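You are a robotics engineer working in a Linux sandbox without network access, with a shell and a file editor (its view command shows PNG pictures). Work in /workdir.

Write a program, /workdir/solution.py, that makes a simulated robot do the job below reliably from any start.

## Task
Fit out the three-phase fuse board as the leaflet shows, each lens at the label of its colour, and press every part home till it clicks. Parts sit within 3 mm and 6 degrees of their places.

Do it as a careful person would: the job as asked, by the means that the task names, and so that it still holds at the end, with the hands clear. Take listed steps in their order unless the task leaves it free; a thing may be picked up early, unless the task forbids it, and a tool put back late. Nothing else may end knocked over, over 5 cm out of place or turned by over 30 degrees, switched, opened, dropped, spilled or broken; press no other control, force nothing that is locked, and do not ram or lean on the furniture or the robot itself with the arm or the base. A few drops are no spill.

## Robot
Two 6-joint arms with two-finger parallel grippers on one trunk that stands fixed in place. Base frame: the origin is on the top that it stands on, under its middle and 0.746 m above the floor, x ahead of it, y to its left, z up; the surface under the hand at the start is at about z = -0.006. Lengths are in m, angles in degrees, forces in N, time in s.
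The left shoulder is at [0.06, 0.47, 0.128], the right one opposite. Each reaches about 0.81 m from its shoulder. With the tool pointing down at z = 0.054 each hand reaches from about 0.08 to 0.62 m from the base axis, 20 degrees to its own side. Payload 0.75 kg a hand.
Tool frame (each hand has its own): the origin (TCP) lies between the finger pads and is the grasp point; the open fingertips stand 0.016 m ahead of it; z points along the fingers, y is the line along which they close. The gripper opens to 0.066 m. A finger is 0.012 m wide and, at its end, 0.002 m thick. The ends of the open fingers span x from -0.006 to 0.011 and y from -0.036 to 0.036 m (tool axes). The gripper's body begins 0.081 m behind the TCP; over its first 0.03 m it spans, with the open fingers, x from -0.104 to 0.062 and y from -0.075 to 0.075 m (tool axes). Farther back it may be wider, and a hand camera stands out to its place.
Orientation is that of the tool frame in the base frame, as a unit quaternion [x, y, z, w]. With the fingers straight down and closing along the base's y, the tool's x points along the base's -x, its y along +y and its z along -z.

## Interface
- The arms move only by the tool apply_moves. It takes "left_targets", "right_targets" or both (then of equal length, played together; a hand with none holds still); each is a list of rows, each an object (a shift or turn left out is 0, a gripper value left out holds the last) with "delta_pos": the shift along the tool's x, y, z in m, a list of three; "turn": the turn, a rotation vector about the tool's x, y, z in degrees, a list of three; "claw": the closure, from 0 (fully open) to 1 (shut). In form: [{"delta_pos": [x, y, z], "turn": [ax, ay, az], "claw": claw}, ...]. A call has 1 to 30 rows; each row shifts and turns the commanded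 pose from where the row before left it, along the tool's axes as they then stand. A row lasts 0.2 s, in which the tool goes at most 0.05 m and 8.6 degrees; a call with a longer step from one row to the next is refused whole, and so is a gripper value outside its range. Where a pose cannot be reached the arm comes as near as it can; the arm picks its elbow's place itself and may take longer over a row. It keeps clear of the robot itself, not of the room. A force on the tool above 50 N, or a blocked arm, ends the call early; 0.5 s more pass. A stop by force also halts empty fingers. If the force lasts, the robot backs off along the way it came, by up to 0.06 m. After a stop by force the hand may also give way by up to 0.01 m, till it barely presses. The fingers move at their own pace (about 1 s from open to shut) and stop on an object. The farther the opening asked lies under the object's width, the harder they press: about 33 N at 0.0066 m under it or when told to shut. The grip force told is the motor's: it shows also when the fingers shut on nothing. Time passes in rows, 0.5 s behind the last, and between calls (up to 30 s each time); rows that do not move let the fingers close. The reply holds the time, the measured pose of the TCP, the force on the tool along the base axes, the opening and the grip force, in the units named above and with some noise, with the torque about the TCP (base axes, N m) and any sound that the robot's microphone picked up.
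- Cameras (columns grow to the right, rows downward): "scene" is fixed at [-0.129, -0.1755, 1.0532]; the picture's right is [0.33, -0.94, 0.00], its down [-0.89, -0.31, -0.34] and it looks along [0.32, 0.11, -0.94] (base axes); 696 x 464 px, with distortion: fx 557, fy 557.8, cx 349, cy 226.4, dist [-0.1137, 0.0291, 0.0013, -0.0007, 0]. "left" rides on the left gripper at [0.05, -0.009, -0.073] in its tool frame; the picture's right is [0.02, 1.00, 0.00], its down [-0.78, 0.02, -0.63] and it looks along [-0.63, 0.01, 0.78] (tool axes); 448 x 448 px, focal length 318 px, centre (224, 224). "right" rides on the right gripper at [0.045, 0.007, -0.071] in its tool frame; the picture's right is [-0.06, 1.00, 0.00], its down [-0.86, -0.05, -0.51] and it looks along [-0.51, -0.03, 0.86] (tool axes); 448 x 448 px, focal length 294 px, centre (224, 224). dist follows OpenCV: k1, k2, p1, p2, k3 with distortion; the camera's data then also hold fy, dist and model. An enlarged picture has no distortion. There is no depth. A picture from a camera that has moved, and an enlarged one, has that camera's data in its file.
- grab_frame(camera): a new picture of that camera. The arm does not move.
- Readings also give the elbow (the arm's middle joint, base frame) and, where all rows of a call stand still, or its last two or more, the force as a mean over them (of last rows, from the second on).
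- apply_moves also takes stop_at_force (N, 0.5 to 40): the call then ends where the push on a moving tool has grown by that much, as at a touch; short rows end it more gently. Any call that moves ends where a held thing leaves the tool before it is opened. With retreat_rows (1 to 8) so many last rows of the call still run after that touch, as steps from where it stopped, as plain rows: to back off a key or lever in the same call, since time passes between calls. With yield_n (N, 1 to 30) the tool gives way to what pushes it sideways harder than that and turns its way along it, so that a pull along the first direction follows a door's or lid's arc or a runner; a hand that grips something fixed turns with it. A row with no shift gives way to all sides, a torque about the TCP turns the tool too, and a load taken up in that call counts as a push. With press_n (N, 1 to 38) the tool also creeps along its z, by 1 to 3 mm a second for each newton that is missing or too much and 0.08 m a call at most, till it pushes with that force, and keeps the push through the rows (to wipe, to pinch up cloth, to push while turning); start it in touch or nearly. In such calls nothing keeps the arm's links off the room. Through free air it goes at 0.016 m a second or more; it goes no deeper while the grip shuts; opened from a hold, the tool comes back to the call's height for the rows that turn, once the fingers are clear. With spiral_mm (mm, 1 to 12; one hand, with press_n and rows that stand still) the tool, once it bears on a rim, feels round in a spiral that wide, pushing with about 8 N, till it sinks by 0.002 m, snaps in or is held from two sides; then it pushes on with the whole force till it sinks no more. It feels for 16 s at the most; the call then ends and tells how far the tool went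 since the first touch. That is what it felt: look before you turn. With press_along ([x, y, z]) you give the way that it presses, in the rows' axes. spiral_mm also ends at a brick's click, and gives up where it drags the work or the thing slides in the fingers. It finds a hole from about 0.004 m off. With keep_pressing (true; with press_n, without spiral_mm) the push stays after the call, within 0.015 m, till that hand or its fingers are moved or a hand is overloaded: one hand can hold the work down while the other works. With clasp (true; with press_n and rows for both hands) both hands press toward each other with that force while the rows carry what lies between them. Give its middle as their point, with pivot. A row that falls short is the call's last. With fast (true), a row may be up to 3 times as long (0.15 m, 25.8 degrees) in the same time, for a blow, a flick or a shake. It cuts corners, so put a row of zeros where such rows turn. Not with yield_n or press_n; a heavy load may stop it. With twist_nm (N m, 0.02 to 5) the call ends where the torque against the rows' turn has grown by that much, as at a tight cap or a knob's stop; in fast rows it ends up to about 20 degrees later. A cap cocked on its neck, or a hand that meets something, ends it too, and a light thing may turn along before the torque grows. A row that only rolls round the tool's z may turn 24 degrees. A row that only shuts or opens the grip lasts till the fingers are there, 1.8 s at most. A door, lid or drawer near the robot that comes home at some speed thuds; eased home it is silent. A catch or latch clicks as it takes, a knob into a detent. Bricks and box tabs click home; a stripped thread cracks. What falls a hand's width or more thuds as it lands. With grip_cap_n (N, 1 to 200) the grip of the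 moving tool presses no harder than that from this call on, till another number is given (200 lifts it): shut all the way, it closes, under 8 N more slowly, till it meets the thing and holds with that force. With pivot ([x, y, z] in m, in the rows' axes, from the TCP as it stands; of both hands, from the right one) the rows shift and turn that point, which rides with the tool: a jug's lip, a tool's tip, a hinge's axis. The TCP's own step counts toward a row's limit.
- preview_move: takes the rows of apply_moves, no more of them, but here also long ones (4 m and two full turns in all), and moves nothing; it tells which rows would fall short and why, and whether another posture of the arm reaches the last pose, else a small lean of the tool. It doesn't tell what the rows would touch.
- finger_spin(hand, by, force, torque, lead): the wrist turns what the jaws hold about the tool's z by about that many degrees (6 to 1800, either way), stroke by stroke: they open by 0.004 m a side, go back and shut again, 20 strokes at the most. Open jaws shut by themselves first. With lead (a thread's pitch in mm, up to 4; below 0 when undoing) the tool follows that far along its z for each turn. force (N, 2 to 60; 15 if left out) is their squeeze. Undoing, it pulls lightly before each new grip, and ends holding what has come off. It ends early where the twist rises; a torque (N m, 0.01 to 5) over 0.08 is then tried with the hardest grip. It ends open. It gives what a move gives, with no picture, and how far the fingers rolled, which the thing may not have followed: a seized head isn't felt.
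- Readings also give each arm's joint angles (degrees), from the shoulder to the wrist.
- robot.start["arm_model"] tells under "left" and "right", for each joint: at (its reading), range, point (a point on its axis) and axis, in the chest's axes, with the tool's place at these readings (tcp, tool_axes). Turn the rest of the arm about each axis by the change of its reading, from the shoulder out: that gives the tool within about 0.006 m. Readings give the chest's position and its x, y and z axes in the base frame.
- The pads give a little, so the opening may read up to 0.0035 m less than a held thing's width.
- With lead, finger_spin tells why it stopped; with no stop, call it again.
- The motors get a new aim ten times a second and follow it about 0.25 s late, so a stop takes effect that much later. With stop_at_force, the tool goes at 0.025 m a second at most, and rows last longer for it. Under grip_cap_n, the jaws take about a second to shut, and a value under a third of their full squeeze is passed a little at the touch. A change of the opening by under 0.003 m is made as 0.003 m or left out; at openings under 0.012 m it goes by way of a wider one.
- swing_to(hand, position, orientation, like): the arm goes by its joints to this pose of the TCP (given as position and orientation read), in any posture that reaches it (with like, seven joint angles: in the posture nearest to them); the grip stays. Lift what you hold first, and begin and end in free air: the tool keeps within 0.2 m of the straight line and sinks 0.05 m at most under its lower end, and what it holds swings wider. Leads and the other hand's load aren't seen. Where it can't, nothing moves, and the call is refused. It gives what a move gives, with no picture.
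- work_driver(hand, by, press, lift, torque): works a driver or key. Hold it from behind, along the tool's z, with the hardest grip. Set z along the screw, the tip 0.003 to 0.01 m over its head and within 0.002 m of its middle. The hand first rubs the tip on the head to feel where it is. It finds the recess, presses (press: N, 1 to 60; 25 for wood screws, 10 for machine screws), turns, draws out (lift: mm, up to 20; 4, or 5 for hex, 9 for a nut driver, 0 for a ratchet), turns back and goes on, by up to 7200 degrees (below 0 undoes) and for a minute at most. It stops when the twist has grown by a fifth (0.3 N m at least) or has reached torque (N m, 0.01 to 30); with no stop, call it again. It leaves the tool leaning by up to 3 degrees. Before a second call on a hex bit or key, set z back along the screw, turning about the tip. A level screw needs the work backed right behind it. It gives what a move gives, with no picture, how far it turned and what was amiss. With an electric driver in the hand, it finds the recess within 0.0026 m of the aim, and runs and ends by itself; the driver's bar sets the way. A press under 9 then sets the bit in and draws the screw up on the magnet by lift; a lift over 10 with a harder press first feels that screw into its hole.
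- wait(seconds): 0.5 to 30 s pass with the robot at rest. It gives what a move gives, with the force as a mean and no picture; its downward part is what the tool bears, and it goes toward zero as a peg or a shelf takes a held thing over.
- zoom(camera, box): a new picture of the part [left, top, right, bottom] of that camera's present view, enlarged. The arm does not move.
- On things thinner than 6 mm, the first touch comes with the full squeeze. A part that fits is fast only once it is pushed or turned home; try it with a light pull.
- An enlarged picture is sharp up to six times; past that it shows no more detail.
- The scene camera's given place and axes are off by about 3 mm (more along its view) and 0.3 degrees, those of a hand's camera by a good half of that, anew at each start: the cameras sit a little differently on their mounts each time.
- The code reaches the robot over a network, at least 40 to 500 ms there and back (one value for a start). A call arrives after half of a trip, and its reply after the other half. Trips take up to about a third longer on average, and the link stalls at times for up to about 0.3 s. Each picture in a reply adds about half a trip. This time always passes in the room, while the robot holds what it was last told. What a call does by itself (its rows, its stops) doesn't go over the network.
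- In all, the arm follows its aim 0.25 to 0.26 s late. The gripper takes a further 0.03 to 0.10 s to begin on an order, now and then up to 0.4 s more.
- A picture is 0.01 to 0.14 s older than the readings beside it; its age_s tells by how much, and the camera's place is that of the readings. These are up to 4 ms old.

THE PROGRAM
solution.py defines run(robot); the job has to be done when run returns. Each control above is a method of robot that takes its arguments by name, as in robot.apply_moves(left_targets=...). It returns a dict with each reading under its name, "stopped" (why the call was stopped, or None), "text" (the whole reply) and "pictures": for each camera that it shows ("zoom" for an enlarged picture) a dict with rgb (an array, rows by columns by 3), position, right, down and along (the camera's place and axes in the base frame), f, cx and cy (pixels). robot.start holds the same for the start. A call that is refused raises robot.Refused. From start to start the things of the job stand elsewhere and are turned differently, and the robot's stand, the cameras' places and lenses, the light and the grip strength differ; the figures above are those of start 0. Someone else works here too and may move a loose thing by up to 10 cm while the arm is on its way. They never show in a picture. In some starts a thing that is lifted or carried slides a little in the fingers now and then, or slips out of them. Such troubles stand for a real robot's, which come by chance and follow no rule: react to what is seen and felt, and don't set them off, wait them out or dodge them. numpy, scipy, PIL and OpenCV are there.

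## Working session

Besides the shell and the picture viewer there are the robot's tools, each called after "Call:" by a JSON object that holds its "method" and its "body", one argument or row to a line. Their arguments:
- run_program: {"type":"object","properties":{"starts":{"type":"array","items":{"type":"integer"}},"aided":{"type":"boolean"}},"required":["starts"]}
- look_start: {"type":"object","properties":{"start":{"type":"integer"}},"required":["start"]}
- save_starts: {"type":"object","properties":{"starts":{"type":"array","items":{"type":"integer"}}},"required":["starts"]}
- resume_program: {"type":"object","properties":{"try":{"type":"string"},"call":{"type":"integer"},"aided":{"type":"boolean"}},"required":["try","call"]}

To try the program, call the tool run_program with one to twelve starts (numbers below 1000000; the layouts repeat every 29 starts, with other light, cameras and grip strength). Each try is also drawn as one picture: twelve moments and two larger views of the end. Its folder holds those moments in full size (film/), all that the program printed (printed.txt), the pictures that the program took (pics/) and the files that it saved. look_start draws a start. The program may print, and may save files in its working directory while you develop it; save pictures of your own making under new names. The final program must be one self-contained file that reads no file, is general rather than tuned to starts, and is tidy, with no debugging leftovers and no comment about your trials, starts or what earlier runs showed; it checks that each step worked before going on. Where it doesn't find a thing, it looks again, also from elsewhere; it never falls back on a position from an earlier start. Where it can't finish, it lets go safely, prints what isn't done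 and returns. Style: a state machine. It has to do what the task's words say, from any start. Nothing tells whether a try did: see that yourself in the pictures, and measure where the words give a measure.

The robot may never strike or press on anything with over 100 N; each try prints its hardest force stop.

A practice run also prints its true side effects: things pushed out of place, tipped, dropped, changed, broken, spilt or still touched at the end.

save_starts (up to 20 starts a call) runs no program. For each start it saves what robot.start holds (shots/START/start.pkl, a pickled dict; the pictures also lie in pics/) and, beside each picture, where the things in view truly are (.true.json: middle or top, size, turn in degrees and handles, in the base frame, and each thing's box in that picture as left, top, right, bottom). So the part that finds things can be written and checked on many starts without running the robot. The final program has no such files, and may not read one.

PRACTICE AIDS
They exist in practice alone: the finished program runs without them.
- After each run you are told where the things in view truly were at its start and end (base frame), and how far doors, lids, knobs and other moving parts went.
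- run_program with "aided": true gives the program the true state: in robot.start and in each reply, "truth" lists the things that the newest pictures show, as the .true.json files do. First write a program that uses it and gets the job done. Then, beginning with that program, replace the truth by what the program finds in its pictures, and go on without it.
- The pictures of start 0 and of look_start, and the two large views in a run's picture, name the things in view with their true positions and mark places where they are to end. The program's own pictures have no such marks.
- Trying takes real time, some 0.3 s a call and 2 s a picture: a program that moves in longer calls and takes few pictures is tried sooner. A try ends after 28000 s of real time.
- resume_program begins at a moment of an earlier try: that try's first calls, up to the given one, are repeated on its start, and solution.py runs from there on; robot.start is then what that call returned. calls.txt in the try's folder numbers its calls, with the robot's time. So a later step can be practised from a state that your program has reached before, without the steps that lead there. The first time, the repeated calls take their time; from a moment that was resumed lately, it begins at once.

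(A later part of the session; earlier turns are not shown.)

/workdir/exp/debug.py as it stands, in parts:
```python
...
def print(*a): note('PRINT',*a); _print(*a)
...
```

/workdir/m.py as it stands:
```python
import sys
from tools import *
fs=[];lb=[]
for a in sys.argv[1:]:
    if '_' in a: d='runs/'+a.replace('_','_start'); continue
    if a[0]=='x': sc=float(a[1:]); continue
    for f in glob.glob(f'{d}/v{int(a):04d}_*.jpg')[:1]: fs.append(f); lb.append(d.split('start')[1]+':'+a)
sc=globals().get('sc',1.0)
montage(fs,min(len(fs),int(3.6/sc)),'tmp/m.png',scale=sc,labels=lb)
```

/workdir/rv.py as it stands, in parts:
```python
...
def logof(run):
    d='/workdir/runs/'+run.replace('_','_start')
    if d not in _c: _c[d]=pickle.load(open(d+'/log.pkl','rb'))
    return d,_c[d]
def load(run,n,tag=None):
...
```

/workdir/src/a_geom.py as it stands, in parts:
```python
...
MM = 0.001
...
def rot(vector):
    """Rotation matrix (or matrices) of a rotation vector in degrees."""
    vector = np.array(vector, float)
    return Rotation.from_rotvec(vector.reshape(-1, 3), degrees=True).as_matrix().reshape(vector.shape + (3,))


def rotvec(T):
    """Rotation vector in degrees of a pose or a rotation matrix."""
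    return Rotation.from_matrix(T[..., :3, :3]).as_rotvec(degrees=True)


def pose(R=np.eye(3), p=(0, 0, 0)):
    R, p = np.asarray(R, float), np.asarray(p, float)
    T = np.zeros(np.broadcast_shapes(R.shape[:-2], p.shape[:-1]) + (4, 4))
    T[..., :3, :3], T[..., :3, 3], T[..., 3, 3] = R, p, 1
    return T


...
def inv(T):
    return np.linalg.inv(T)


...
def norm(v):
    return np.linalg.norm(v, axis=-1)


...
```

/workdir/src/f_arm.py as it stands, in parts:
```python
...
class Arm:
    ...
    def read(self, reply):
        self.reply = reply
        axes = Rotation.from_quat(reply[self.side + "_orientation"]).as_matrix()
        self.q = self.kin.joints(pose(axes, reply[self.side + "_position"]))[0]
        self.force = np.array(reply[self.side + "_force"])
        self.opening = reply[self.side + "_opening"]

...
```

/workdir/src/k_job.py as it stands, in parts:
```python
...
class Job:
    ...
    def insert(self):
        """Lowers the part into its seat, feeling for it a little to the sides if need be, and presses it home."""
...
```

```bash
cd /workdir && cat exp/calls.py; python3 exp/calls.py 025_100 516 542; python3 m.py 025_100 502 514 518 533 535 542; cat src/e_kin.py
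```

```text
import sys; sys.path.insert(0,'/workdir')
from rv import *
d,L=logof(sys.argv[1])
for n in range(int(sys.argv[2]),int(sys.argv[3])+1):
    name,kw,r=L['log'][n-1]
    side='left' if 'left_targets' in kw or 'left' in (kw.get('hand'),kw.get('camera')) else 'right'
    if side+'_position' not in r: print(n,name); continue
    rows=kw.get(side+'_targets',[])
    print(n,name[:5],side[0],len(rows),np.round(np.sum([x['delta_pos'] for x in rows],0)*1000,1) if rows else '',[round(66*(1-x['claw']),1) for x in rows if 'claw' in x],'p',np.round(np.array(r[side+'_position'])*1000,1),'F',r[side+'_force'],'M',r[side+'_torque'],'op',round(r[side+'_opening']*1000,1),r[side+'_gripper_force'],[l[:40] for l in r['text'].split('\n') if l.startswith(('heard','stopped'))])
516 swing r 0  [] p [ 249.6 -470.5  228.7] F [-4.3, -1.1, -3.6] M [0.02, -0.1, 0.08] op 58.3 0.1 []
517 apply l 17 [-372.6 -402.7  118.8] [66.0] p [385.5 -17.  147. ] F [-10.7, 15.3, -3.7] M [0.0, 0.05, -0.08] op 65.8 0.0 []
518 grab_frame
519 apply l 6 [ 5.  -1.3  6.5] [13.7] p [381.8 -17.  128.7] F [5.2, -9.4, -1.8] M [-0.04, -0.11, -0.02] op 14.1 0.0 []
520 apply l 3 [2.5 2.9 9.9] [] p [382.3 -17.4 119.2] F [10.4, -17.9, 1.9] M [0.03, 0.16, 0.05] op 14.1 0.1 []
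521 apply l 1 [ 2.2 -0.5  5.9] [] p [384.  -15.4 116.6] F [9.4, -12.5, 2.6] M [0.09, 0.13, -0.05] op 14.1 0.1 []
522 apply l 1 [ 3.4  5.6 18.8] [] p [384.7 -14.7 106.4] F [-6.1, 8.5, -0.4] M [0.1, 0.01, 0.08] op 14.1 0.1 []
523 apply l 1 [-2.3 -5.9 -7.9] [] p [386.1 -16.3 103.5] F [10.3, -13.1, 1.6] M [0.02, 0.12, 0.01] op 14.1 0.2 []
524 apply l 1 [ 5.2  0.  17.5] [] p [385.6 -15.9 103. ] F [-3.3, 7.0, 3.6] M [-0.09, 0.05, -0.09] op 14.1 0.0 []
525 apply l 1 [ 9.6  0.7 11.8] [] p [384.9 -16.  102.5] F [-3.2, 4.4, 10.6] M [-0.15, 0.13, -0.01] op 14.1 0.1 []
526 apply l 1 [4.9 0.5 4.9] [] p [384.4 -15.7 102.4] F [8.8, -12.7, 17.0] M [0.07, 0.29, -0.06] op 14.1 0.0 []
527 apply l 1 [10.9  2.  18.2] [] p [384.2 -15.7 102.3] F [6.4, -11.1, 24.3] M [-0.24, 0.13, 0.02] op 14.1 0.1 []
528 apply l 1 [ 8.7  2.8 16.6] [] p [384.2 -15.6 102.2] F [8.2, -13.2, 31.5] M [-0.37, 0.0, 0.12] op 14.1 0.0 []
529 apply l 1 [4.4 0.1 8.6] [] p [384.2 -15.6 102.1] F [12.0, -19.9, 38.6] M [-0.24, 0.24, 0.12] op 14.1 0.0 []
530 apply l 2 [-33.4  -0.7 -69. ] [] p [389.7 -27.5 167.3] F [5.8, -8.8, 0.5] M [0.14, -0.03, -0.01] op 14.1 0.1 []
531 apply l 5 [-13.   -7.  -43.8] [] p [381.8 -24.5 224.3] F [-9.5, 16.0, -6.7] M [-0.11, -0.03, -0.06] op 14.1 0.0 []
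532 apply l 2 [0 0 0] [66.0] p [381.6 -24.1 224.1] F [-10.1, 15.3, -7.5] M [-0.09, -0.09, -0.1] op 66.0 0.1 []
533 grab_frame
534 apply l 7 [16.1  7.3  1.4] [66.0] p [383.9 -20.9 217.5] F [-1.6, 3.7, 1.3] M [0.09, 0.08, -0.12] op 66.0 0.1 []
535 grab_frame
536 apply l 13 [ 1.3 -3.5  6.4] [13.7] p [386.7 -25.4 210.7] F [-10.1, 15.3, -5.9] M [-0.1, -0.02, -0.03] op 14.1 0.1 []
537 apply l 10 [15.1 -0.8 17.9] [] p [386.2 -24.8 192. ] F [0.3, -0.4, 2.9] M [0.09, 0.11, 0.08] op 14.1 0.1 []
538 apply l 9 [-0.2  0.8 -4.1] [] p [386.6 -26.9 190.6] F [-10.5, 14.6, -5.9] M [-0.06, -0.08, 0.03] op 14.1 0.1 []
539 apply l 4 [-25.8  -2.3 -60.7] [] p [384.2 -24.8 256.2] F [-7.6, 12.5, -6.6] M [-0.03, -0.01, -0.12] op 14.1 0.2 []
540 apply l 12 [31.1  4.1 35.3] [] p [383.7 -24.9 218.4] F [0.9, -2.9, 4.7] M [0.08, 0.13, 0.08] op 14.1 0.0 []
541 apply l 2 [0 0 0] [66.0] p [383.9 -24.4 212.8] F [-2.4, 3.4, 0.7] M [0.18, 0.04, 0.05] op 66.0 0.1 []
542 grab_frame


# ---------------------------------------------------------------- kinematics

DOWN = np.diag([-1.0, 1.0, -1.0])
LINK_TO_TOOL = np.array([[0, 0, 1.0], [0, 1, 0], [-1, 0, 0]])


def about(axis, degrees):
    return rot(np.asarray(degrees, float)[..., None] * axis)


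class Kinematics:
    """One arm's six joints (degrees): waist, shoulder, elbow, forearm roll, wrist bend, tool roll."""

    LIVE = [0, 1, 3, 4, 5, 6]

    def __init__(self, model, chest):
        point, axis, at = (np.array(model[key])[self.LIVE] for key in ("point", "axis", "at"))
        upper, fore, hand = point[2] - point[1], point[4] - point[2], model["tcp"] - point[4]
        self.shoulder = point[1] + chest
        self.lengths = norm(np.array([upper, fore, hand]))
        self.sign = np.sign([axis[0, 2], 1, 1, axis[3] @ fore, 1, axis[5] @ hand])
        self.crook = np.degrees(np.arctan2(upper @ np.cross(axis[1], Z), upper[2])) - at[1]
        self.limits = np.array(model["range"])[self.LIVE]

    def chain(self, q):
        """The tool's pose, and a point on each joint's axis and that axis."""
        q = np.asarray(q, float)
        waist = about(Z, q[..., 0])
        upper = waist @ about(Y, q[..., 1] + self.crook - 90)
        fore = waist @ about(Y, q[..., 1] + q[..., 2] - 90) @ about(X, q[..., 3])
        hand = fore @ about(Y, q[..., 4]) @ about(X, q[..., 5])
        elbow = self.shoulder + self.lengths[0] * upper[..., 0]
        wrist = elbow + self.lengths[1] * fore[..., 0]
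        shoulder = np.broadcast_to(self.shoulder, elbow.shape)
        points = np.stack([shoulder, shoulder, elbow, wrist, wrist, wrist], -2)
        axes = np.stack([waist[..., 2], waist[..., 1], waist[..., 1], fore[..., 0], fore[..., 1], hand[..., 0]], -2)
        return pose(hand @ LINK_TO_TOOL, wrist + self.lengths[2] * hand[..., 0]), points, axes

    def tool(self, q):
        return self.chain(q)[0]

    def jacobian(self, q):
        T, points, axes = self.chain(q)
        return np.c_[np.cross(axes, T[:3, 3] - points), axes].T

    def gravity(self, q):
        """The torques (N m) with which the arm's weight pulls on its joints."""
        T, points, axes = self.chain(q)
        elbow, wrist = points[..., 2, :], points[..., 3, :]
        weights = ((7.8, 0.3 * self.shoulder + 0.7 * elbow, 2), (7.2, 0.37 * elbow + 0.63 * wrist, 3),
                   (9.0, apply(T, np.array([-0.004, 0, -0.11])), 6))
        return sum(-weight * np.cross(axes, place[..., None, :] - points)[..., 2] * (np.arange(6) < joints)
                   for weight, place, joints in weights)

    def joints(self, T):
        """Joint angles for tool poses, and how many degrees they keep from any limit or dead point."""
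        upper, fore, hand = self.lengths
        wrist = T[..., :3, 3] - hand * T[..., :3, 2] - self.shoulder
        span = norm(wrist)
        lift = np.degrees(np.arccos(np.clip((upper ** 2 + span ** 2 - fore ** 2) / (2 * upper * span), -1, 1)))
        bend = np.degrees(np.arccos(np.clip((span ** 2 - upper ** 2 - fore ** 2) / (2 * upper * fore), -1, 1)))
        waist = np.degrees(np.arctan2(wrist[..., 1], wrist[..., 0]))
        shoulder, elbow = angle(wrist, Z) - lift - self.crook, bend + self.crook
        forearm = about(Z, waist) @ about(Y, shoulder + elbow - 90)
        M = np.swapaxes(forearm, -1, -2) @ T[..., :3, :3] @ LINK_TO_TOOL.T
        q = np.stack([waist, shoulder, elbow,
                      np.degrees(np.arctan2(M[..., 1, 0], -M[..., 2, 0])),
                      np.degrees(np.arccos(np.clip(M[..., 0, 0], -1, 1))),
                      np.degrees(np.arctan2(M[..., 0, 1], M[..., 0, 2]))], -1)
        room = np.minimum(q - self.limits[:, 0], self.limits[:, 1] - q).min(-1)
        return q, np.minimum(room, np.minimum(bend - 18, q[..., 4] - 5))

    def as_read(self, q):
        """The seven joint angles as the robot names them."""
        return np.insert(q * self.sign, 2, 0).tolist()
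```

View /workdir/tmp/m.png

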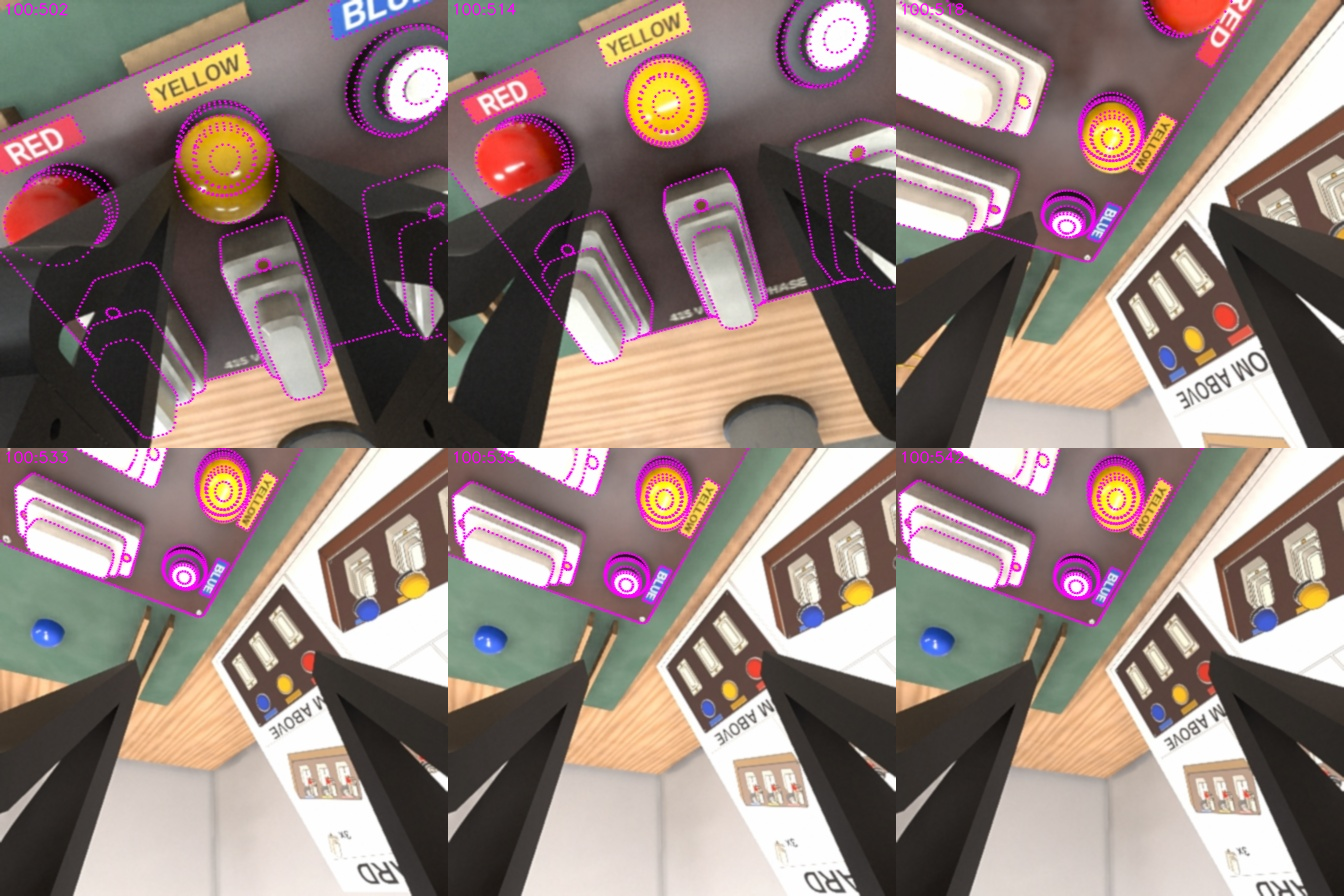

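```bash
cd /workdir && cat > exp/t_lead.py <<'E'
import sys; sys.path.insert(0,'/workdir')
from rv import *
d,L=logof('025_100')
for n in (529,530):
    print(n,[l for l in L['log'][n-1][2]['text'].split('\n') if not l.startswith(('right','chest'))], [k for k in L['log'][n-1][2]])
def P(r,s): return pose(Rotation.from_quat(r[s+'_orientation']).as_matrix(), r[s+'_position'])
out=[]
for dd in sorted(glob.glob('runs/0[12]*_start*')):
    if not os.path.exists(dd+'/log.pkl'): continue
    try: L=pickle.load(open(dd+'/log.pkl','rb'))
    except Exception: continue
    if not isinstance(L,dict) or 'log' not in L: continue
    cmd={}; last={}
    for n,(name,kw,r) in enumerate(L['log'],1):
        if name=='swing_to': cmd[kw['hand']]=pose(Rotation.from_quat(kw['orientation']).as_matrix(),kw['position']); last.pop(kw['hand'],0)
        if name!='apply_moves': continue
        s='left' if 'left_targets' in kw else 'right'
        if s not in cmd: continue
        for row in kw[s+'_targets']: cmd[s]=cmd[s]@pose(rot(np.array(row.get('turn',[0,0,0]),float)),row['delta_pos'])
        if r['stopped'] or 'out of reach' in r['text']: cmd[s]=P(r,s); last.pop(s,0); continue
        D=inv(P(r,s))@cmd[s]; lead=(norm(D[:3,3])/MM,norm(rotvec(D)),(cmd[s]-P(r,s))[2,3]/MM,P(r,s)[2,3]/MM,r[s+'_force'][2])
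        if s in last and last[s][2]<0 and (last[s][0]>55 or last[s][1]>14): out.append((dd[5:],n,*np.round(last[s],1),'next dz',round(lead[3]-last[s][3],1),'F',lead[4]))
        last[s]=lead
print(len(out))
for o in sorted(out,key=lambda o:-o[2])[:22]: print(*o)
print()
for o in sorted(out,key=lambda o:-o[3])[:10]: print(*o)
print()
for o in sorted(out,key=lambda o:-o[8])[:10]: print(*o)
E
python3 exp/t_lead.py
```

```text
529 ['clock: 805.1', 'left_position: [0.3842, -0.0156, 0.1021]', 'left_orientation: [0.494, 0.863, -0.049, 0.092]', 'left_force: [12.0, -19.9, 38.6]', 'left_torque: [-0.24, 0.24, 0.12]', 'left_opening: 0.0141', 'left_gripper_force: 0.0', 'left_joint angles: [56.1, 41.3, 0.0, 52.0, 0.4, 74.8, -3.6]', 'left_elbow: [0.195, 0.269, 0.3138]', "left joints allow a turn about the tool's z of: [170.0, -170.0]", 'stops so far: 1, the hardest at 50 N'] ['stopped', 'text', 'clock', 'left_position', 'left_orientation', 'left_force', 'left_torque', 'left_opening', 'left_gripper_force', 'left_joint angles', 'left_elbow', 'right_position', 'right_orientation', 'right_force', 'right_torque', 'right_opening', 'right_gripper_force', 'right_joint angles', 'right_elbow', "left joints allow a turn about the tool's z of", 'chest position', 'chest axes', 'stops so far', 'truth']
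530 ['clock: 806.7', 'left_position: [0.3897, -0.0275, 0.1673]', 'left_orientation: [0.486, 0.853, -0.094, 0.167]', 'left_force: [5.8, -8.8, 0.5]', 'left_torque: [0.14, -0.03, -0.01]', 'left_opening: 0.0141', 'left_gripper_force: 0.1', 'left_joint angles: [56.1, 35.3, 0.0, 52.0, 1.2, 70.6, -3.5]', 'left_elbow: [0.184, 0.2859, 0.338]', "left joints allow a turn about the tool's z of: [170.0, -170.0]", 'stops so far: 1, the hardest at 50 N'] ['stopped', 'text', 'clock', 'left_position', 'left_orientation', 'left_force', 'left_torque', 'left_opening', 'left_gripper_force', 'left_joint angles', 'left_elbow', 'right_position', 'right_orientation', 'right_force', 'right_torque', 'right_opening', 'right_gripper_force', 'right_joint angles', 'right_elbow', "left joints allow a turn about the tool's z of", 'chest position', 'chest axes', 'stops so far', 'truth']
96
012_start14 288 106.5 15.4 -92.6 68.0 41.6 next dz 0.0 F -0.2
012_start14 287 98.9 14.2 -86.5 68.1 36.5 next dz -0.1 F 41.6
015_start13 155 97.4 14.1 -83.6 67.6 41.8 next dz -0.1 F 13.4
017_start61 213 89.9 12.0 -77.3 58.4 34.3 next dz -0.1 F 34.8
017_start61 214 89.7 12.0 -77.2 58.3 34.8 next dz -0.1 F 10.9
012_start14 286 89.1 12.7 -78.5 68.2 35.0 next dz -0.1 F 36.5
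022_start88 200 86.7 12.1 -74.8 66.3 31.7 next dz 0.5 F 11.1
022_start88 199 84.5 11.8 -72.9 66.3 32.0 next dz 0.0 F 31.7
025_start97 496 83.7 11.6 -74.3 74.4 34.2 next dz -0.3 F 12.9
022_start88 198 82.8 11.5 -71.2 66.3 29.7 next dz 0.0 F 32.0
016_start50 503 79.5 10.7 -71.5 94.4 42.6 next dz 0.2 F 8.4
012_start14 285 78.6 11.3 -69.5 74.3 29.3 next dz -6.1 F 35.0
016_start42 181 77.5 10.5 -66.2 68.1 36.4 next dz 0.7 F 10.0
021_start82 168 77.0 9.9 -65.7 73.3 31.9 next dz 0.2 F 12.2
022_start83 269 76.9 10.4 -65.6 70.0 34.9 next dz 0.1 F 10.2
012_start14 375 76.6 11.1 -68.3 70.0 46.1 next dz 0.5 F 0.8
025_start100 541 75.2 11.4 -74.3 218.4 4.7 next dz -5.6 F 0.7
015_start13 154 74.9 10.9 -64.3 67.8 29.8 next dz -0.2 F 41.8
025_start100 538 74.8 11.2 -73.4 192.0 2.9 next dz -1.4 F -5.9
016_start47 430 74.2 10.6 -66.6 75.3 32.1 next dz -0.7 F 8.2
017_start51 506 74.2 9.6 -61.6 76.0 32.9 next dz -0.5 F 10.9
025_start102 228 73.8 10.4 -63.2 66.8 34.0 next dz -0.4 F 8.5

012_start14 288 106.5 15.4 -92.6 68.0 41.6 next dz 0.0 F -0.2
012_start14 287 98.9 14.2 -86.5 68.1 36.5 next dz -0.1 F 41.6
015_start13 155 97.4 14.1 -83.6 67.6 41.8 next dz -0.1 F 13.4
012_start14 286 89.1 12.7 -78.5 68.2 35.0 next dz -0.1 F 36.5
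022_start88 200 86.7 12.1 -74.8 66.3 31.7 next dz 0.5 F 11.1
017_start61 213 89.9 12.0 -77.3 58.4 34.3 next dz -0.1 F 34.8
017_start61 214 89.7 12.0 -77.2 58.3 34.8 next dz -0.1 F 10.9
022_start88 199 84.5 11.8 -72.9 66.3 32.0 next dz 0.0 F 31.7
025_start97 496 83.7 11.6 -74.3 74.4 34.2 next dz -0.3 F 12.9
022_start88 198 82.8 11.5 -71.2 66.3 29.7 next dz 0.0 F 32.0

025_start100 539 70.0 10.4 -68.9 190.6 -5.9 next dz 65.6 F -6.6
025_start100 530 70.3 10.2 -63.1 102.1 38.6 next dz 65.2 F 0.5
025_start100 531 59.2 9.3 -57.0 167.3 0.5 next dz 57.0 F -6.7
017_start61 526 64.3 8.9 -55.2 66.7 25.9 next dz 1.3 F 2.7
017_start54 237 60.0 8.9 -50.7 69.1 27.3 next dz 0.8 F 2.4
016_start42 181 77.5 10.5 -66.2 68.1 36.4 next dz 0.7 F 10.0
022_start91 458 56.5 7.3 -50.1 74.4 32.9 next dz 0.6 F 10.9
012_start14 375 76.6 11.1 -68.3 70.0 46.1 next dz 0.5 F 0.8
022_start83 530 67.8 10.3 -60.0 90.0 26.3 next dz 0.5 F 8.1
022_start88 200 86.7 12.1 -74.8 66.3 31.7 next dz 0.5 F 11.1
```

```bash
cd /workdir && for f in $(grep -l "heard: pop\|, pop\|pop," runs/*/log.txt); do echo "== $f"; grep -nE "heard|STATE (press|secure|insert|grasp)" $f | grep -B2 -A5 "pop" | sed -E 's/^[0-9]+: *//; s/apply_moves//' | tr '\n' ' ' | cut -c1-600; echo; done
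```

```text
== runs/012_start28/log.txt
274 t405 STATE insert [ 277  ['heard: snap'] [ 280  ['heard: pop'] 282 t415 STATE press [ 288  ['heard: snap'] 295 t438 STATE grasp 312 t457 STATE insert [ 316  ['heard: snap'] 

== runs/015_start13/log.txt
288 t507 STATE grasp 300 t528 STATE insert [ 311  ['heard: pop', 'stopped in row 1 (right hand): the force on the tool passed its limit at 50 N (the readings are from after the stop); the commanded pose is now the measured one'] [ 312  ['heard: snap'] 314 t545 STATE press [ 324  ['heard: snap'] 330 t574 STATE grasp 344 t606 STATE grasp 

== runs/015_start5/log.txt
263 t394 STATE insert [ 274  ['heard: snap'] [ 275  ['heard: pop'] [ 276  ['heard: snap'] 280 t415 STATE grasp 292 t430 STATE insert 326 t464 STATE press [ 336  ['heard: snap'] 

== runs/016_start50/log.txt
478 t641 STATE insert [ 485  ['heard: snap'] [ 486  ['heard: pop'] 489 t651 STATE press [ 502  ['heard: snap'] 

== runs/018_start63/log.txt
225 t321 STATE insert [ 236  ['heard: snap'] [ 237  ['heard: pop'] [ 238  ['heard: snap'] 242 t338 STATE grasp 254 t351 STATE insert [ 262  ['heard: snap'] 281 t394 STATE grasp 

== runs/021_start84/log.txt
253 t340 STATE insert [ 263  ['heard: snap'] [ 264  ['heard: pop'] 267 t353 STATE press [ 278  ['heard: snap'] 284 t383 STATE grasp 296 t397 STATE insert [ 305  ['heard: snap'] 

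== runs/022_start83/log.txt
475 t712 STATE insert [ 483  ['heard: snap'] [ 489  ['heard: pop'] 502 t752 STATE grasp 521 t779 STATE insert 533 t792 STATE press [ 545  ['heard: snap'] 552 t823 STATE grasp 

== runs/025_start100/log.txt
502 t770 STATE insert [ 510  ['heard: snap'] [ 511  ['heard: pop'] 514 t783 STATE press 533 t810 STATE press 549 t846 STATE grasp 564 t868 STATE insert [ 572  ['heard: snap'] 
```

```bash
cd /workdir && cat > exp/t_press.py <<'E'
import glob,re,os,pickle,numpy as np
for f in sorted(glob.glob('runs/01[5-9]*/log.txt')+glob.glob('runs/02*/log.txt')):
    L=open(f).read().split('\n'); log=None
    for i,l in enumerate(L):
        if l.startswith('  choose'): kind=l.split()[1]; side=l.split()[4]
        if l.endswith('STATE press'):
            j=i+1
            while j<len(L) and 'STATE' not in L[j]: j+=1
            P=[x for x in L[i:j] if x.startswith('  push')]
            log=log or pickle.load(open(f[:-3]+'pkl','rb'))['log']
            n=int(L[j].split()[0])-3; name,kw,r=log[n-1]; s='left' if 'left_targets' in kw else 'right'
            p=np.array(r[s+'_position']); reach=np.hypot(p[0]-.06,abs(p[1]-(.47 if s=='left' else -.47)))
            print(f[5:-8].replace('start',''),kind,side[0],s[0],f'{reach:.2f}','OK ' if any('snap' in x for x in L[i:j]) else 'BAD',P[-1][7:62] if P else '')
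E
python3 exp/t_press.py > tmp/p.txt; wc -l tmp/p.txt; grep -c OK tmp/p.txt; grep BAD tmp/p.txt; echo; grep "lens.*OK" tmp/p.txt; awk '{print $2}' tmp/p.txt | sort | uniq -c
```

```text
66 tmp/p.txt
62
020_77 base l r 0.44 BAD 40.4 [3.4 3.0 45.3] [1.3 1.0 2.6] [0.12 -0.10 -0.02]
020_77 base l r 0.42 BAD 43.4 [-4.0 -7.3 42.5] [-1.2 -11.7 -20.8] [-0.22 -0.18 0
025_100 lens r l 0.58 BAD 46.7 [12.0 -19.9 38.6] [3.5 -0.9 1.8] [0.12 -0.25 -0.06
025_100 lens r l 0.59 BAD 0 [-7.6 12.5 -6.6] [7 -17 155] [-8.7 -5.5 0.4]

015_10 lens l l 0.45 OK  33.0 [8.7 -7.5 34.9] [-0.52 -0.59 -0.08] [-0.19 0.18 0.
015_11 lens r r 0.46 OK  33.0 [4.0 2.3 38.4] [-0.03 -0.03 0.10] [0.11 0.09 -0.03
015_5 lens r l 0.55 OK  33.0 [13.8 -15.3 27.4] [-1.2 0.9 -0.3] [-0.06 0.85 0.42
015_5 lens r r 0.48 OK  33.0 [8.0 8.2 35.9] [1.8 0.2 0.1] [0.10 -0.21 -0.01]
016_44 lens r l 0.55 OK  33.0 [7.1 -3.3 36.9] [-2.2 -0.4 -1.1] [-2.1 2.2 1.5]
016_44 lens r r 0.50 OK  32.9 [-3.7 -4.0 29.5] [0.43 -0.14 -0.21] [-0.03 -0.07 0
016_49 lens r r 0.48 OK  32.8 [-4.3 -7.0 29.8] [-0.40 0.35 -0.45] [0.26 0.12 -0.
016_50 lens l l 0.50 OK  33.0 [3.4 -6.1 33.8] [0.65 -0.37 -0.33] [0.70 -0.43 -0.
016_50 lens r r 0.54 OK  32.7 [-8.6 -14.8 29.5] [1.0 0.2 0.1] [0.23 0.35 -0.34]
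016_50 lens r l 0.55 OK  48.1 [4.1 1.3 42.6] [-0.6 0.3 -1.7] [-1.3 1.2 1.2]
017_51 lens r l 0.53 OK  33.0 [3.5 -9.8 25.8] [0.59 0.35 -0.28] [0.8 -1.2 -0.9]
017_60 lens r r 0.51 OK  22.0 [-0.3 1.1 24.1] [-0.31 0.13 -0.45] [-0.14 -0.17 -0
017_61 lens r l 0.49 OK  22.0 [1.2 -2.7 26.1] [1.3 0.2 0.6] [0.25 -0.36 -0.09]
021_80 lens r l 0.53 OK  33.0 [-4.5 0.0 31.8] [0.41 0.02 -0.09] [0.7 -1.0 -0.7]
021_81 lens r r 0.57 OK  22.0 [6.4 4.8 24.0] [-0.5 0.2 -1.0] [0.50 0.50 -0.23]
021_81 lens r r 0.52 OK  32.0 [5.6 5.4 32.7] [-0.27 0.08 0.10] [0.03 0.10 -0.16]
021_82 lens r l 0.54 OK  22.0 [2.2 -10.2 25.1] [1.9 1.9 -1.2] [2.2 -2.2 -1.5]
022_83 lens r l 0.53 OK  33.0 [10.4 -10.4 32.1] [-0.45 -0.93 -0.82] [-0.24 -0.12
022_91 lens r r 0.50 OK  22.0 [-3.2 -0.8 25.2] [-0.19 0.51 0.96] [-0.29 -0.41 0.
025_100 lens r l 0.53 OK  33.0 [10.3 -12.3 26.5] [1.2 -0.5 -0.7] [-0.21 -0.55 -0.
025_97 lens l l 0.45 OK  22.0 [2.0 -2.4 29.8] [0.01 -0.25 0.14] [0.01 -0.12 -0.0
025_97 lens r l 0.51 OK  33.0 [-0.7 2.1 31.5] [-0.31 -0.13 -0.34] [-0.08 0.09 -0
      2 base
      3 carrier
     37 lamp
     24 lens
```

```bash
cd /workdir && grep -H "^  verify" runs/01[6-9]*/log.txt runs/02*/log.txt | awk '{print $5,$3,$4,$1}' | sort -n | head -14;  grep -H "^  verify" runs/01[6-9]*/log.txt runs/02*/log.txt | wc -l; grep -h "PRINT" runs/01[6-9]*/log.txt runs/02*/log.txt | grep -v "All twelve" | sort | uniq -c | sort -rn | cut -c1-150; sed -n 268,282p src/k_job.py; cat src/i_bench.py
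```

```text
0.01 base False runs/020_start77/log.txt:
0.21 lamp False runs/021_start83/log.txt:
0.42 lamp False runs/021_start82/log.txt:
0.43 carrier True runs/017_start58/log.txt:
0.45 carrier True runs/016_start48/log.txt:
0.45 carrier True runs/025_start100/log.txt:
0.46 carrier True runs/016_start49/log.txt:
0.51 carrier True runs/016_start48/log.txt:
0.52 carrier True runs/022_start83/log.txt:
0.54 carrier True runs/017_start59/log.txt:
0.54 carrier True runs/018_start64/log.txt:
0.54 carrier True runs/022_start78/log.txt:
0.54 carrier True runs/025_start78/log.txt:
0.54 carrier True runs/025_start94/log.txt:
828
     23   PRINT set_down: a pose is out of the right arm's reach
     10   PRINT grasp: the right arm was stopped
      8   PRINT grasp: the left arm was stopped
      6   PRINT route: the fuse carrier cannot be made out in the fingers
      4   PRINT route: the lens cannot be made out in the fingers
      4   PRINT align: the left arm was stopped on its way
      3   PRINT insert: the lens does not enter its seat
      3   PRINT insert: the fuse carrier does not enter its seat
      3   PRINT insert: the fuse base does not enter its seat
      2   PRINT align: the right arm was stopped on its way
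      2   PRINT align: the fuse carrier does not come over its seat
      2   PRINT align: the board cannot be made out
      2   PRINT Not fitted (counted from the left): lens 2
      1   PRINT verify: the board cannot be made out
      1   PRINT set_down: the right arm was stopped
      1   PRINT set_down: the left arm was stopped on its way
      1   PRINT hand_over: the lens cannot be made out in the fingers
      1   PRINT approach: the left arm was stopped on its way
      1   PRINT align: the lens does not come over its seat
      1   PRINT align: the fuse carrier cannot be made out in the fingers
      1   PRINT Not fitted (counted from the left): lens 3
      1   PRINT Not fitted (counted from the left): lens 1
      1   PRINT Not fitted (counted from the left): lamp body 2, fuse carrier 1, fuse carrier 2, fuse carrier 3, lens 1, lens 2, lens 3
        vacant = [(kind, column) for kind in ORDER for column in range(3) if (kind, column) not in bench.fitted]
        if self.looks > 20 or self.picks > 60 or self.mishaps > 20:
            return self.finish
        if self.latched() < len(bench.fitted) or not vacant:
            return self.inspect
        kind = vacant[0][0]
        columns = [column for each, column in vacant if each == kind]
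        if self.routes is None or self.routes.kind != kind:
            self.routes = Routes(kind, bench, self.arms)
        parts = [part for part in bench.parts if part.kind == kind]
        picks = {(part, column): self.routes.best_pick(part, column) for part in parts for column in columns
                 if kind != "lens" or part.colour == self.label_colours()[column]}
        if picks and FORCE_NUDGE.pop(kind, 0): self.part, self.column = max(picks, key=lambda pair: picks[pair][0]); return self.nudge  #D
        if picks and self.looks > 1 and all(np.isinf(pick[0]) for pick in picks.values()):
            self.part, self.column = max(picks, key=lambda pair: pair[0].score)


# ---------------------------------------------------------------- the table as it is known

class Bench:
    """The board with what is fitted to it, the things round it and the loose parts.

    doubt tells for each of some places on the table how likely an unknown part lies there.
    """

    PLACES = np.array(list(itertools.product(np.arange(0.0, 0.67, 0.02), np.arange(-0.68, 0.69, 0.02), [0.01])))

    def __init__(self, arms, calibration):
        self.calibration = calibration
        self.stand = stand_shape([arm.kin.shoulder for arm in arms])
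        self.leaflet = {side: shift([0.145, 0.3 * side, 0]) for side in SIDES}
        self.fitted, self.parts, self.oddities = [], [], []
        self.rebuild()
        beyond_mat = np.abs(apply(inv(self.T), self.PLACES)[:, :2]) - np.array([0.135, 0.38]) * self.scale
        self.doubt = np.exp(-(norm(np.maximum(beyond_mat, 0)) / 0.1) ** 2) + 0.03

    def rebuild(self):
        """Makes the shapes and heights anew after the calibration or the board has changed."""
        self.T, self.scale = self.calibration.board, self.calibration.scale
        self.table = self.T @ shift(TABLE_LEVEL * self.scale * MM * Z)
        self.shapes, self.kit = part_shapes(self.scale), kit_shape(self.scale)
        self.board = board_shape(self.scale, self.fitted)
        level = self.table[2, 3]
        self.cards = [(leaflet_shape(side, margin=6), self.table @ corner) for side, corner in self.leaflet.items()]
        self.things = [(self.kit, self.T), (self.board, self.T), (self.stand, shift(level * Z)),
                       (WALLS, self.table)] + self.cards
        self.fixed = Terrain(level, self.things)

    def grounds(self, view):
        """Masks of the board, the racks, the mat, the robot's stand and the table in a picture."""
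        board, warmth = view.silhouette(self.board, self.T), tints(view.rgb) @ [1, -1, 0]
        racks = view.silhouette(self.kit, self.T, only=WOOD) > board | view.covered
        racks &= warmth > max(0.25, np.median(np.r_[warmth[racks], 0]))
        layers = [board, racks, view.silhouette(self.kit, self.T),
                  view.silhouette(self.stand, shift(self.table[2, 3] * Z)), view.silhouette(TABLE, self.table, -12)]
        hidden = np.maximum.accumulate([np.max([view.silhouette(*card) for card in self.cards], 0)] + layers)
        return [(layer > before).astype(np.uint8) for layer, before in zip(layers, hidden)]

    def find_leaflet(self, view, side):
        """Finds the corner of the leaflet on that side: the table's colour ends there."""
        mat, _, table = self.grounds(view)[2:]
        everywhere = view.silhouette(TABLE, self.table) > view.silhouette(self.kit, self.T, 8) | view.covered
        votes = (strangeness(view, [mat, table], view.size[0]) - 0.5) * everywhere
        end = leaflet_shape(side)
        corner = self.leaflet[side]
        for steps in ([shift(y * side * Y) for y in np.arange(-0.2, 0.02, 0.005)],
                      [shift(x * X) for x in np.arange(-0.02, 0.05, 0.004)],
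                      [pose(rot(a * Z), y * Y) for a in range(-6, 7, 2) for y in np.arange(-0.021, 0.022, 0.003)]):
            corner = max((corner @ step for step in steps), key=lambda T: np.sum(votes * view.silhouette(end, self.table @ T)))
        self.leaflet[side] = corner
        self.rebuild()

    def seat(self, kind, column):
        """A part's place in the board's frame."""
        return shift(seat_place(kind, column) * self.scale * MM)

    def middle(self, part):
        return apply(part.T, self.shapes[part.kind].middle)

    def clutter(self, but=None):
        return [(self.shapes[part.kind], part.T) for part in self.parts if part is not but]

    def suspect(self, place, spread, weight):
        """Notes that a part may lie about there."""
        self.doubt = self.doubt + weight * np.exp(-(norm(self.PLACES[:, :2] - place[:2]) / spread) ** 2)

    def forget(self, part):
        """Strikes a part from the list, so that it is looked for again round its last place."""
        self.parts.remove(part)
        self.suspect(self.middle(part), 0.1, 2)

    def likeliest(self, sides):
        """The place from which a look promises most, for parts that were laid out on these sides of the board."""
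        open_ground = self.fixed.height(self.PLACES) < self.T[2, 3] + 0.06
        across = apply(inv(self.T), self.PLACES)[:, 1]
        doubt = self.doubt * open_ground * np.where(np.any([across * side > -0.05 for side in sides], 0), 1, 0.2)
        distances = norm(self.PLACES[::3, None] - self.PLACES)
        return self.PLACES[::3][np.argmax(np.exp(-(distances / 0.13) ** 2) @ doubt * open_ground[::3])]

    def recognise(self, view, place):
        """The part that best explains what a picture shows at a place, or None."""
        spot, around = view.project(place), self.fixed.height(place + circle(0.014, 0, n=24), 4)
        found = []
        for kind, shape in self.shapes.items():
            for T in guesses(kind, shape, view, spot, np.percentile(around, 25)):
                sighting = Sighting(kind, shape, T, view, certainty([0.01, 0.01, 0.006], 3 if kind in ROUND else 8))
                propped = np.abs(angle(sighting.T[:3, 2], Z) - LEVEL_RESTS[kind]).min()
                sighting.evidence -= min(propped / 20, 1) * (5 if np.ptp(around) > 0.005 else 20)
                found.append(sighting)
        best = max(found, key=lambda each: each.evidence, default=None)
        if best: note('recognise', best.kind, angle(best.T[:3, 2], Z), best.score, best.evidence, best.share, place); show(view, [(self.shapes[best.kind], best.T)], 'zoom')  #D
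        if best is None or best.score < 0.66 or best.evidence < 30 or best.share < 0.7:
            return None
        inside = view.silhouette(self.shapes[best.kind], best.T) > 0
        if any(view.silhouette(self.shapes[part.kind], part.T)[inside].mean() > 0.5 for part in self.parts
               if part.score > best.score + 0.05 and norm(self.middle(part) - place) < 0.08):
            return None
        hull, ray = apply(best.T, self.shapes[best.kind].hull), view.rays(spot)
        rise = np.clip(0, self.fixed.depth(hull, -6), self.fixed.depth(hull, 6) + 0.004)
        best.T = shift(ray * rise / ray[2]) @ best.T
        return best

    def add(self, part):
        """Takes a sighting into the list, in place of an older one of the same part."""
        def same(other):
            distance = norm(self.middle(other) - self.middle(part))
            return distance < 0.012 or other.kind == part.kind and distance < 0.02

        self.parts = [other for other in self.parts if not same(other)] + [part]

    def outstanding(self, view, size):
        """From 0 to 1 for each pixel: how far it stands out from what should be there; size is in pixels per mm."""
        bare = view.silhouette(self.board, self.T, -3 * size, only=BROWN)
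        for kind, column in self.fitted:
            bare[view.silhouette(self.shapes[kind], self.T @ self.seat(kind, column), 4 * size) > 0] = 0
        strange = np.maximum(strangeness(view, self.grounds(view), 10), contrast(view, bare, 20 * size))
        return strange * (np.max([view.silhouette(*card, 3) for card in self.cards], 0) == 0)

    def scan(self, view, focus):
        """Brings the loose parts round focus up to date from a picture, and from enlargements of what stands out in it."""
        size = view.magnification(focus)
        view.strange = self.outstanding(view, size)
        everywhere = np.moveaxis(np.mgrid[:view.size[1], :view.size[0]][::-1], 0, -1)
        unexplained = view.strange * (norm(view.on_level(everywhere, focus[2]) - focus) < 0.22)
        unexplained[view.silhouette(print_shape(self.scale), self.T, 3 * size) > 0] = 0
        for kind, column in self.fitted:
            unexplained[view.silhouette(self.shapes[kind], self.T @ self.seat(kind, column), 6 * size) > 0] = 0
        for part in list(self.parts):
            mask = view.silhouette(self.shapes[part.kind], part.T)
            near = norm(self.middle(part) - focus) < 0.15
            if near and mask.sum() > 500 * size ** 2 and not (mask & view.covered).any() and view.strange[mask > 0].mean() < 0.25:
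                note('gone', part.kind, self.middle(part), view.strange[mask > 0].mean())  #D
                self.forget(part)
            else:
                unexplained[grown(mask, 6 * size) > 0] = 0
        show(view, self.clutter() + [(self.kit, self.T)], 'scan', unexplained)  #D
        in_view = view.free(view.project(self.PLACES), grown(view.covered, 25 * size))
        nearness = np.exp(-(norm(self.PLACES - focus) / 0.22) ** 6)
        self.doubt = self.doubt * (1 - nearness * np.where(in_view, 0.93, 0.3))
        for _ in range(14):
            blurred = cv2.GaussianBlur(unexplained, (0, 0), 6 * size)
            v, u = np.unravel_index(blurred.argmax(), blurred.shape)
            if blurred[v, u] < 0.55:
                break
            ray = view.on_level([u, v], self.table[2, 3] + np.arange(0.12, 0.009, -0.002)[:, None])
            place = ray[np.argmax(ray[:, 2] < self.fixed.height(ray) + 0.014)]
            half = min(0.06 / MM * view.magnification(place), 150)
            middle = np.clip([u, v], half + 1, view.size - half - 2)
            close = view.arm.look([*(middle - half), *(middle + half)])
            close.strange = sample(view.strange, view.project(view.T[:3, 3] + close.rays(everywhere)))
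            part = self.recognise(close, place)
            cv2.circle(unexplained, (int(u), int(v)), int((10 if part else 22) * size), 0, -1)
            if part:
                self.add(part)
                unexplained[view.silhouette(self.shapes[part.kind], part.T, 5 * size) > 0] = 0
            else:
                self.oddities.append(place)
                self.suspect(place, 0.03, 8 * 0.35 ** np.sum(norm(np.array(self.oddities) - place) < 0.04))
```

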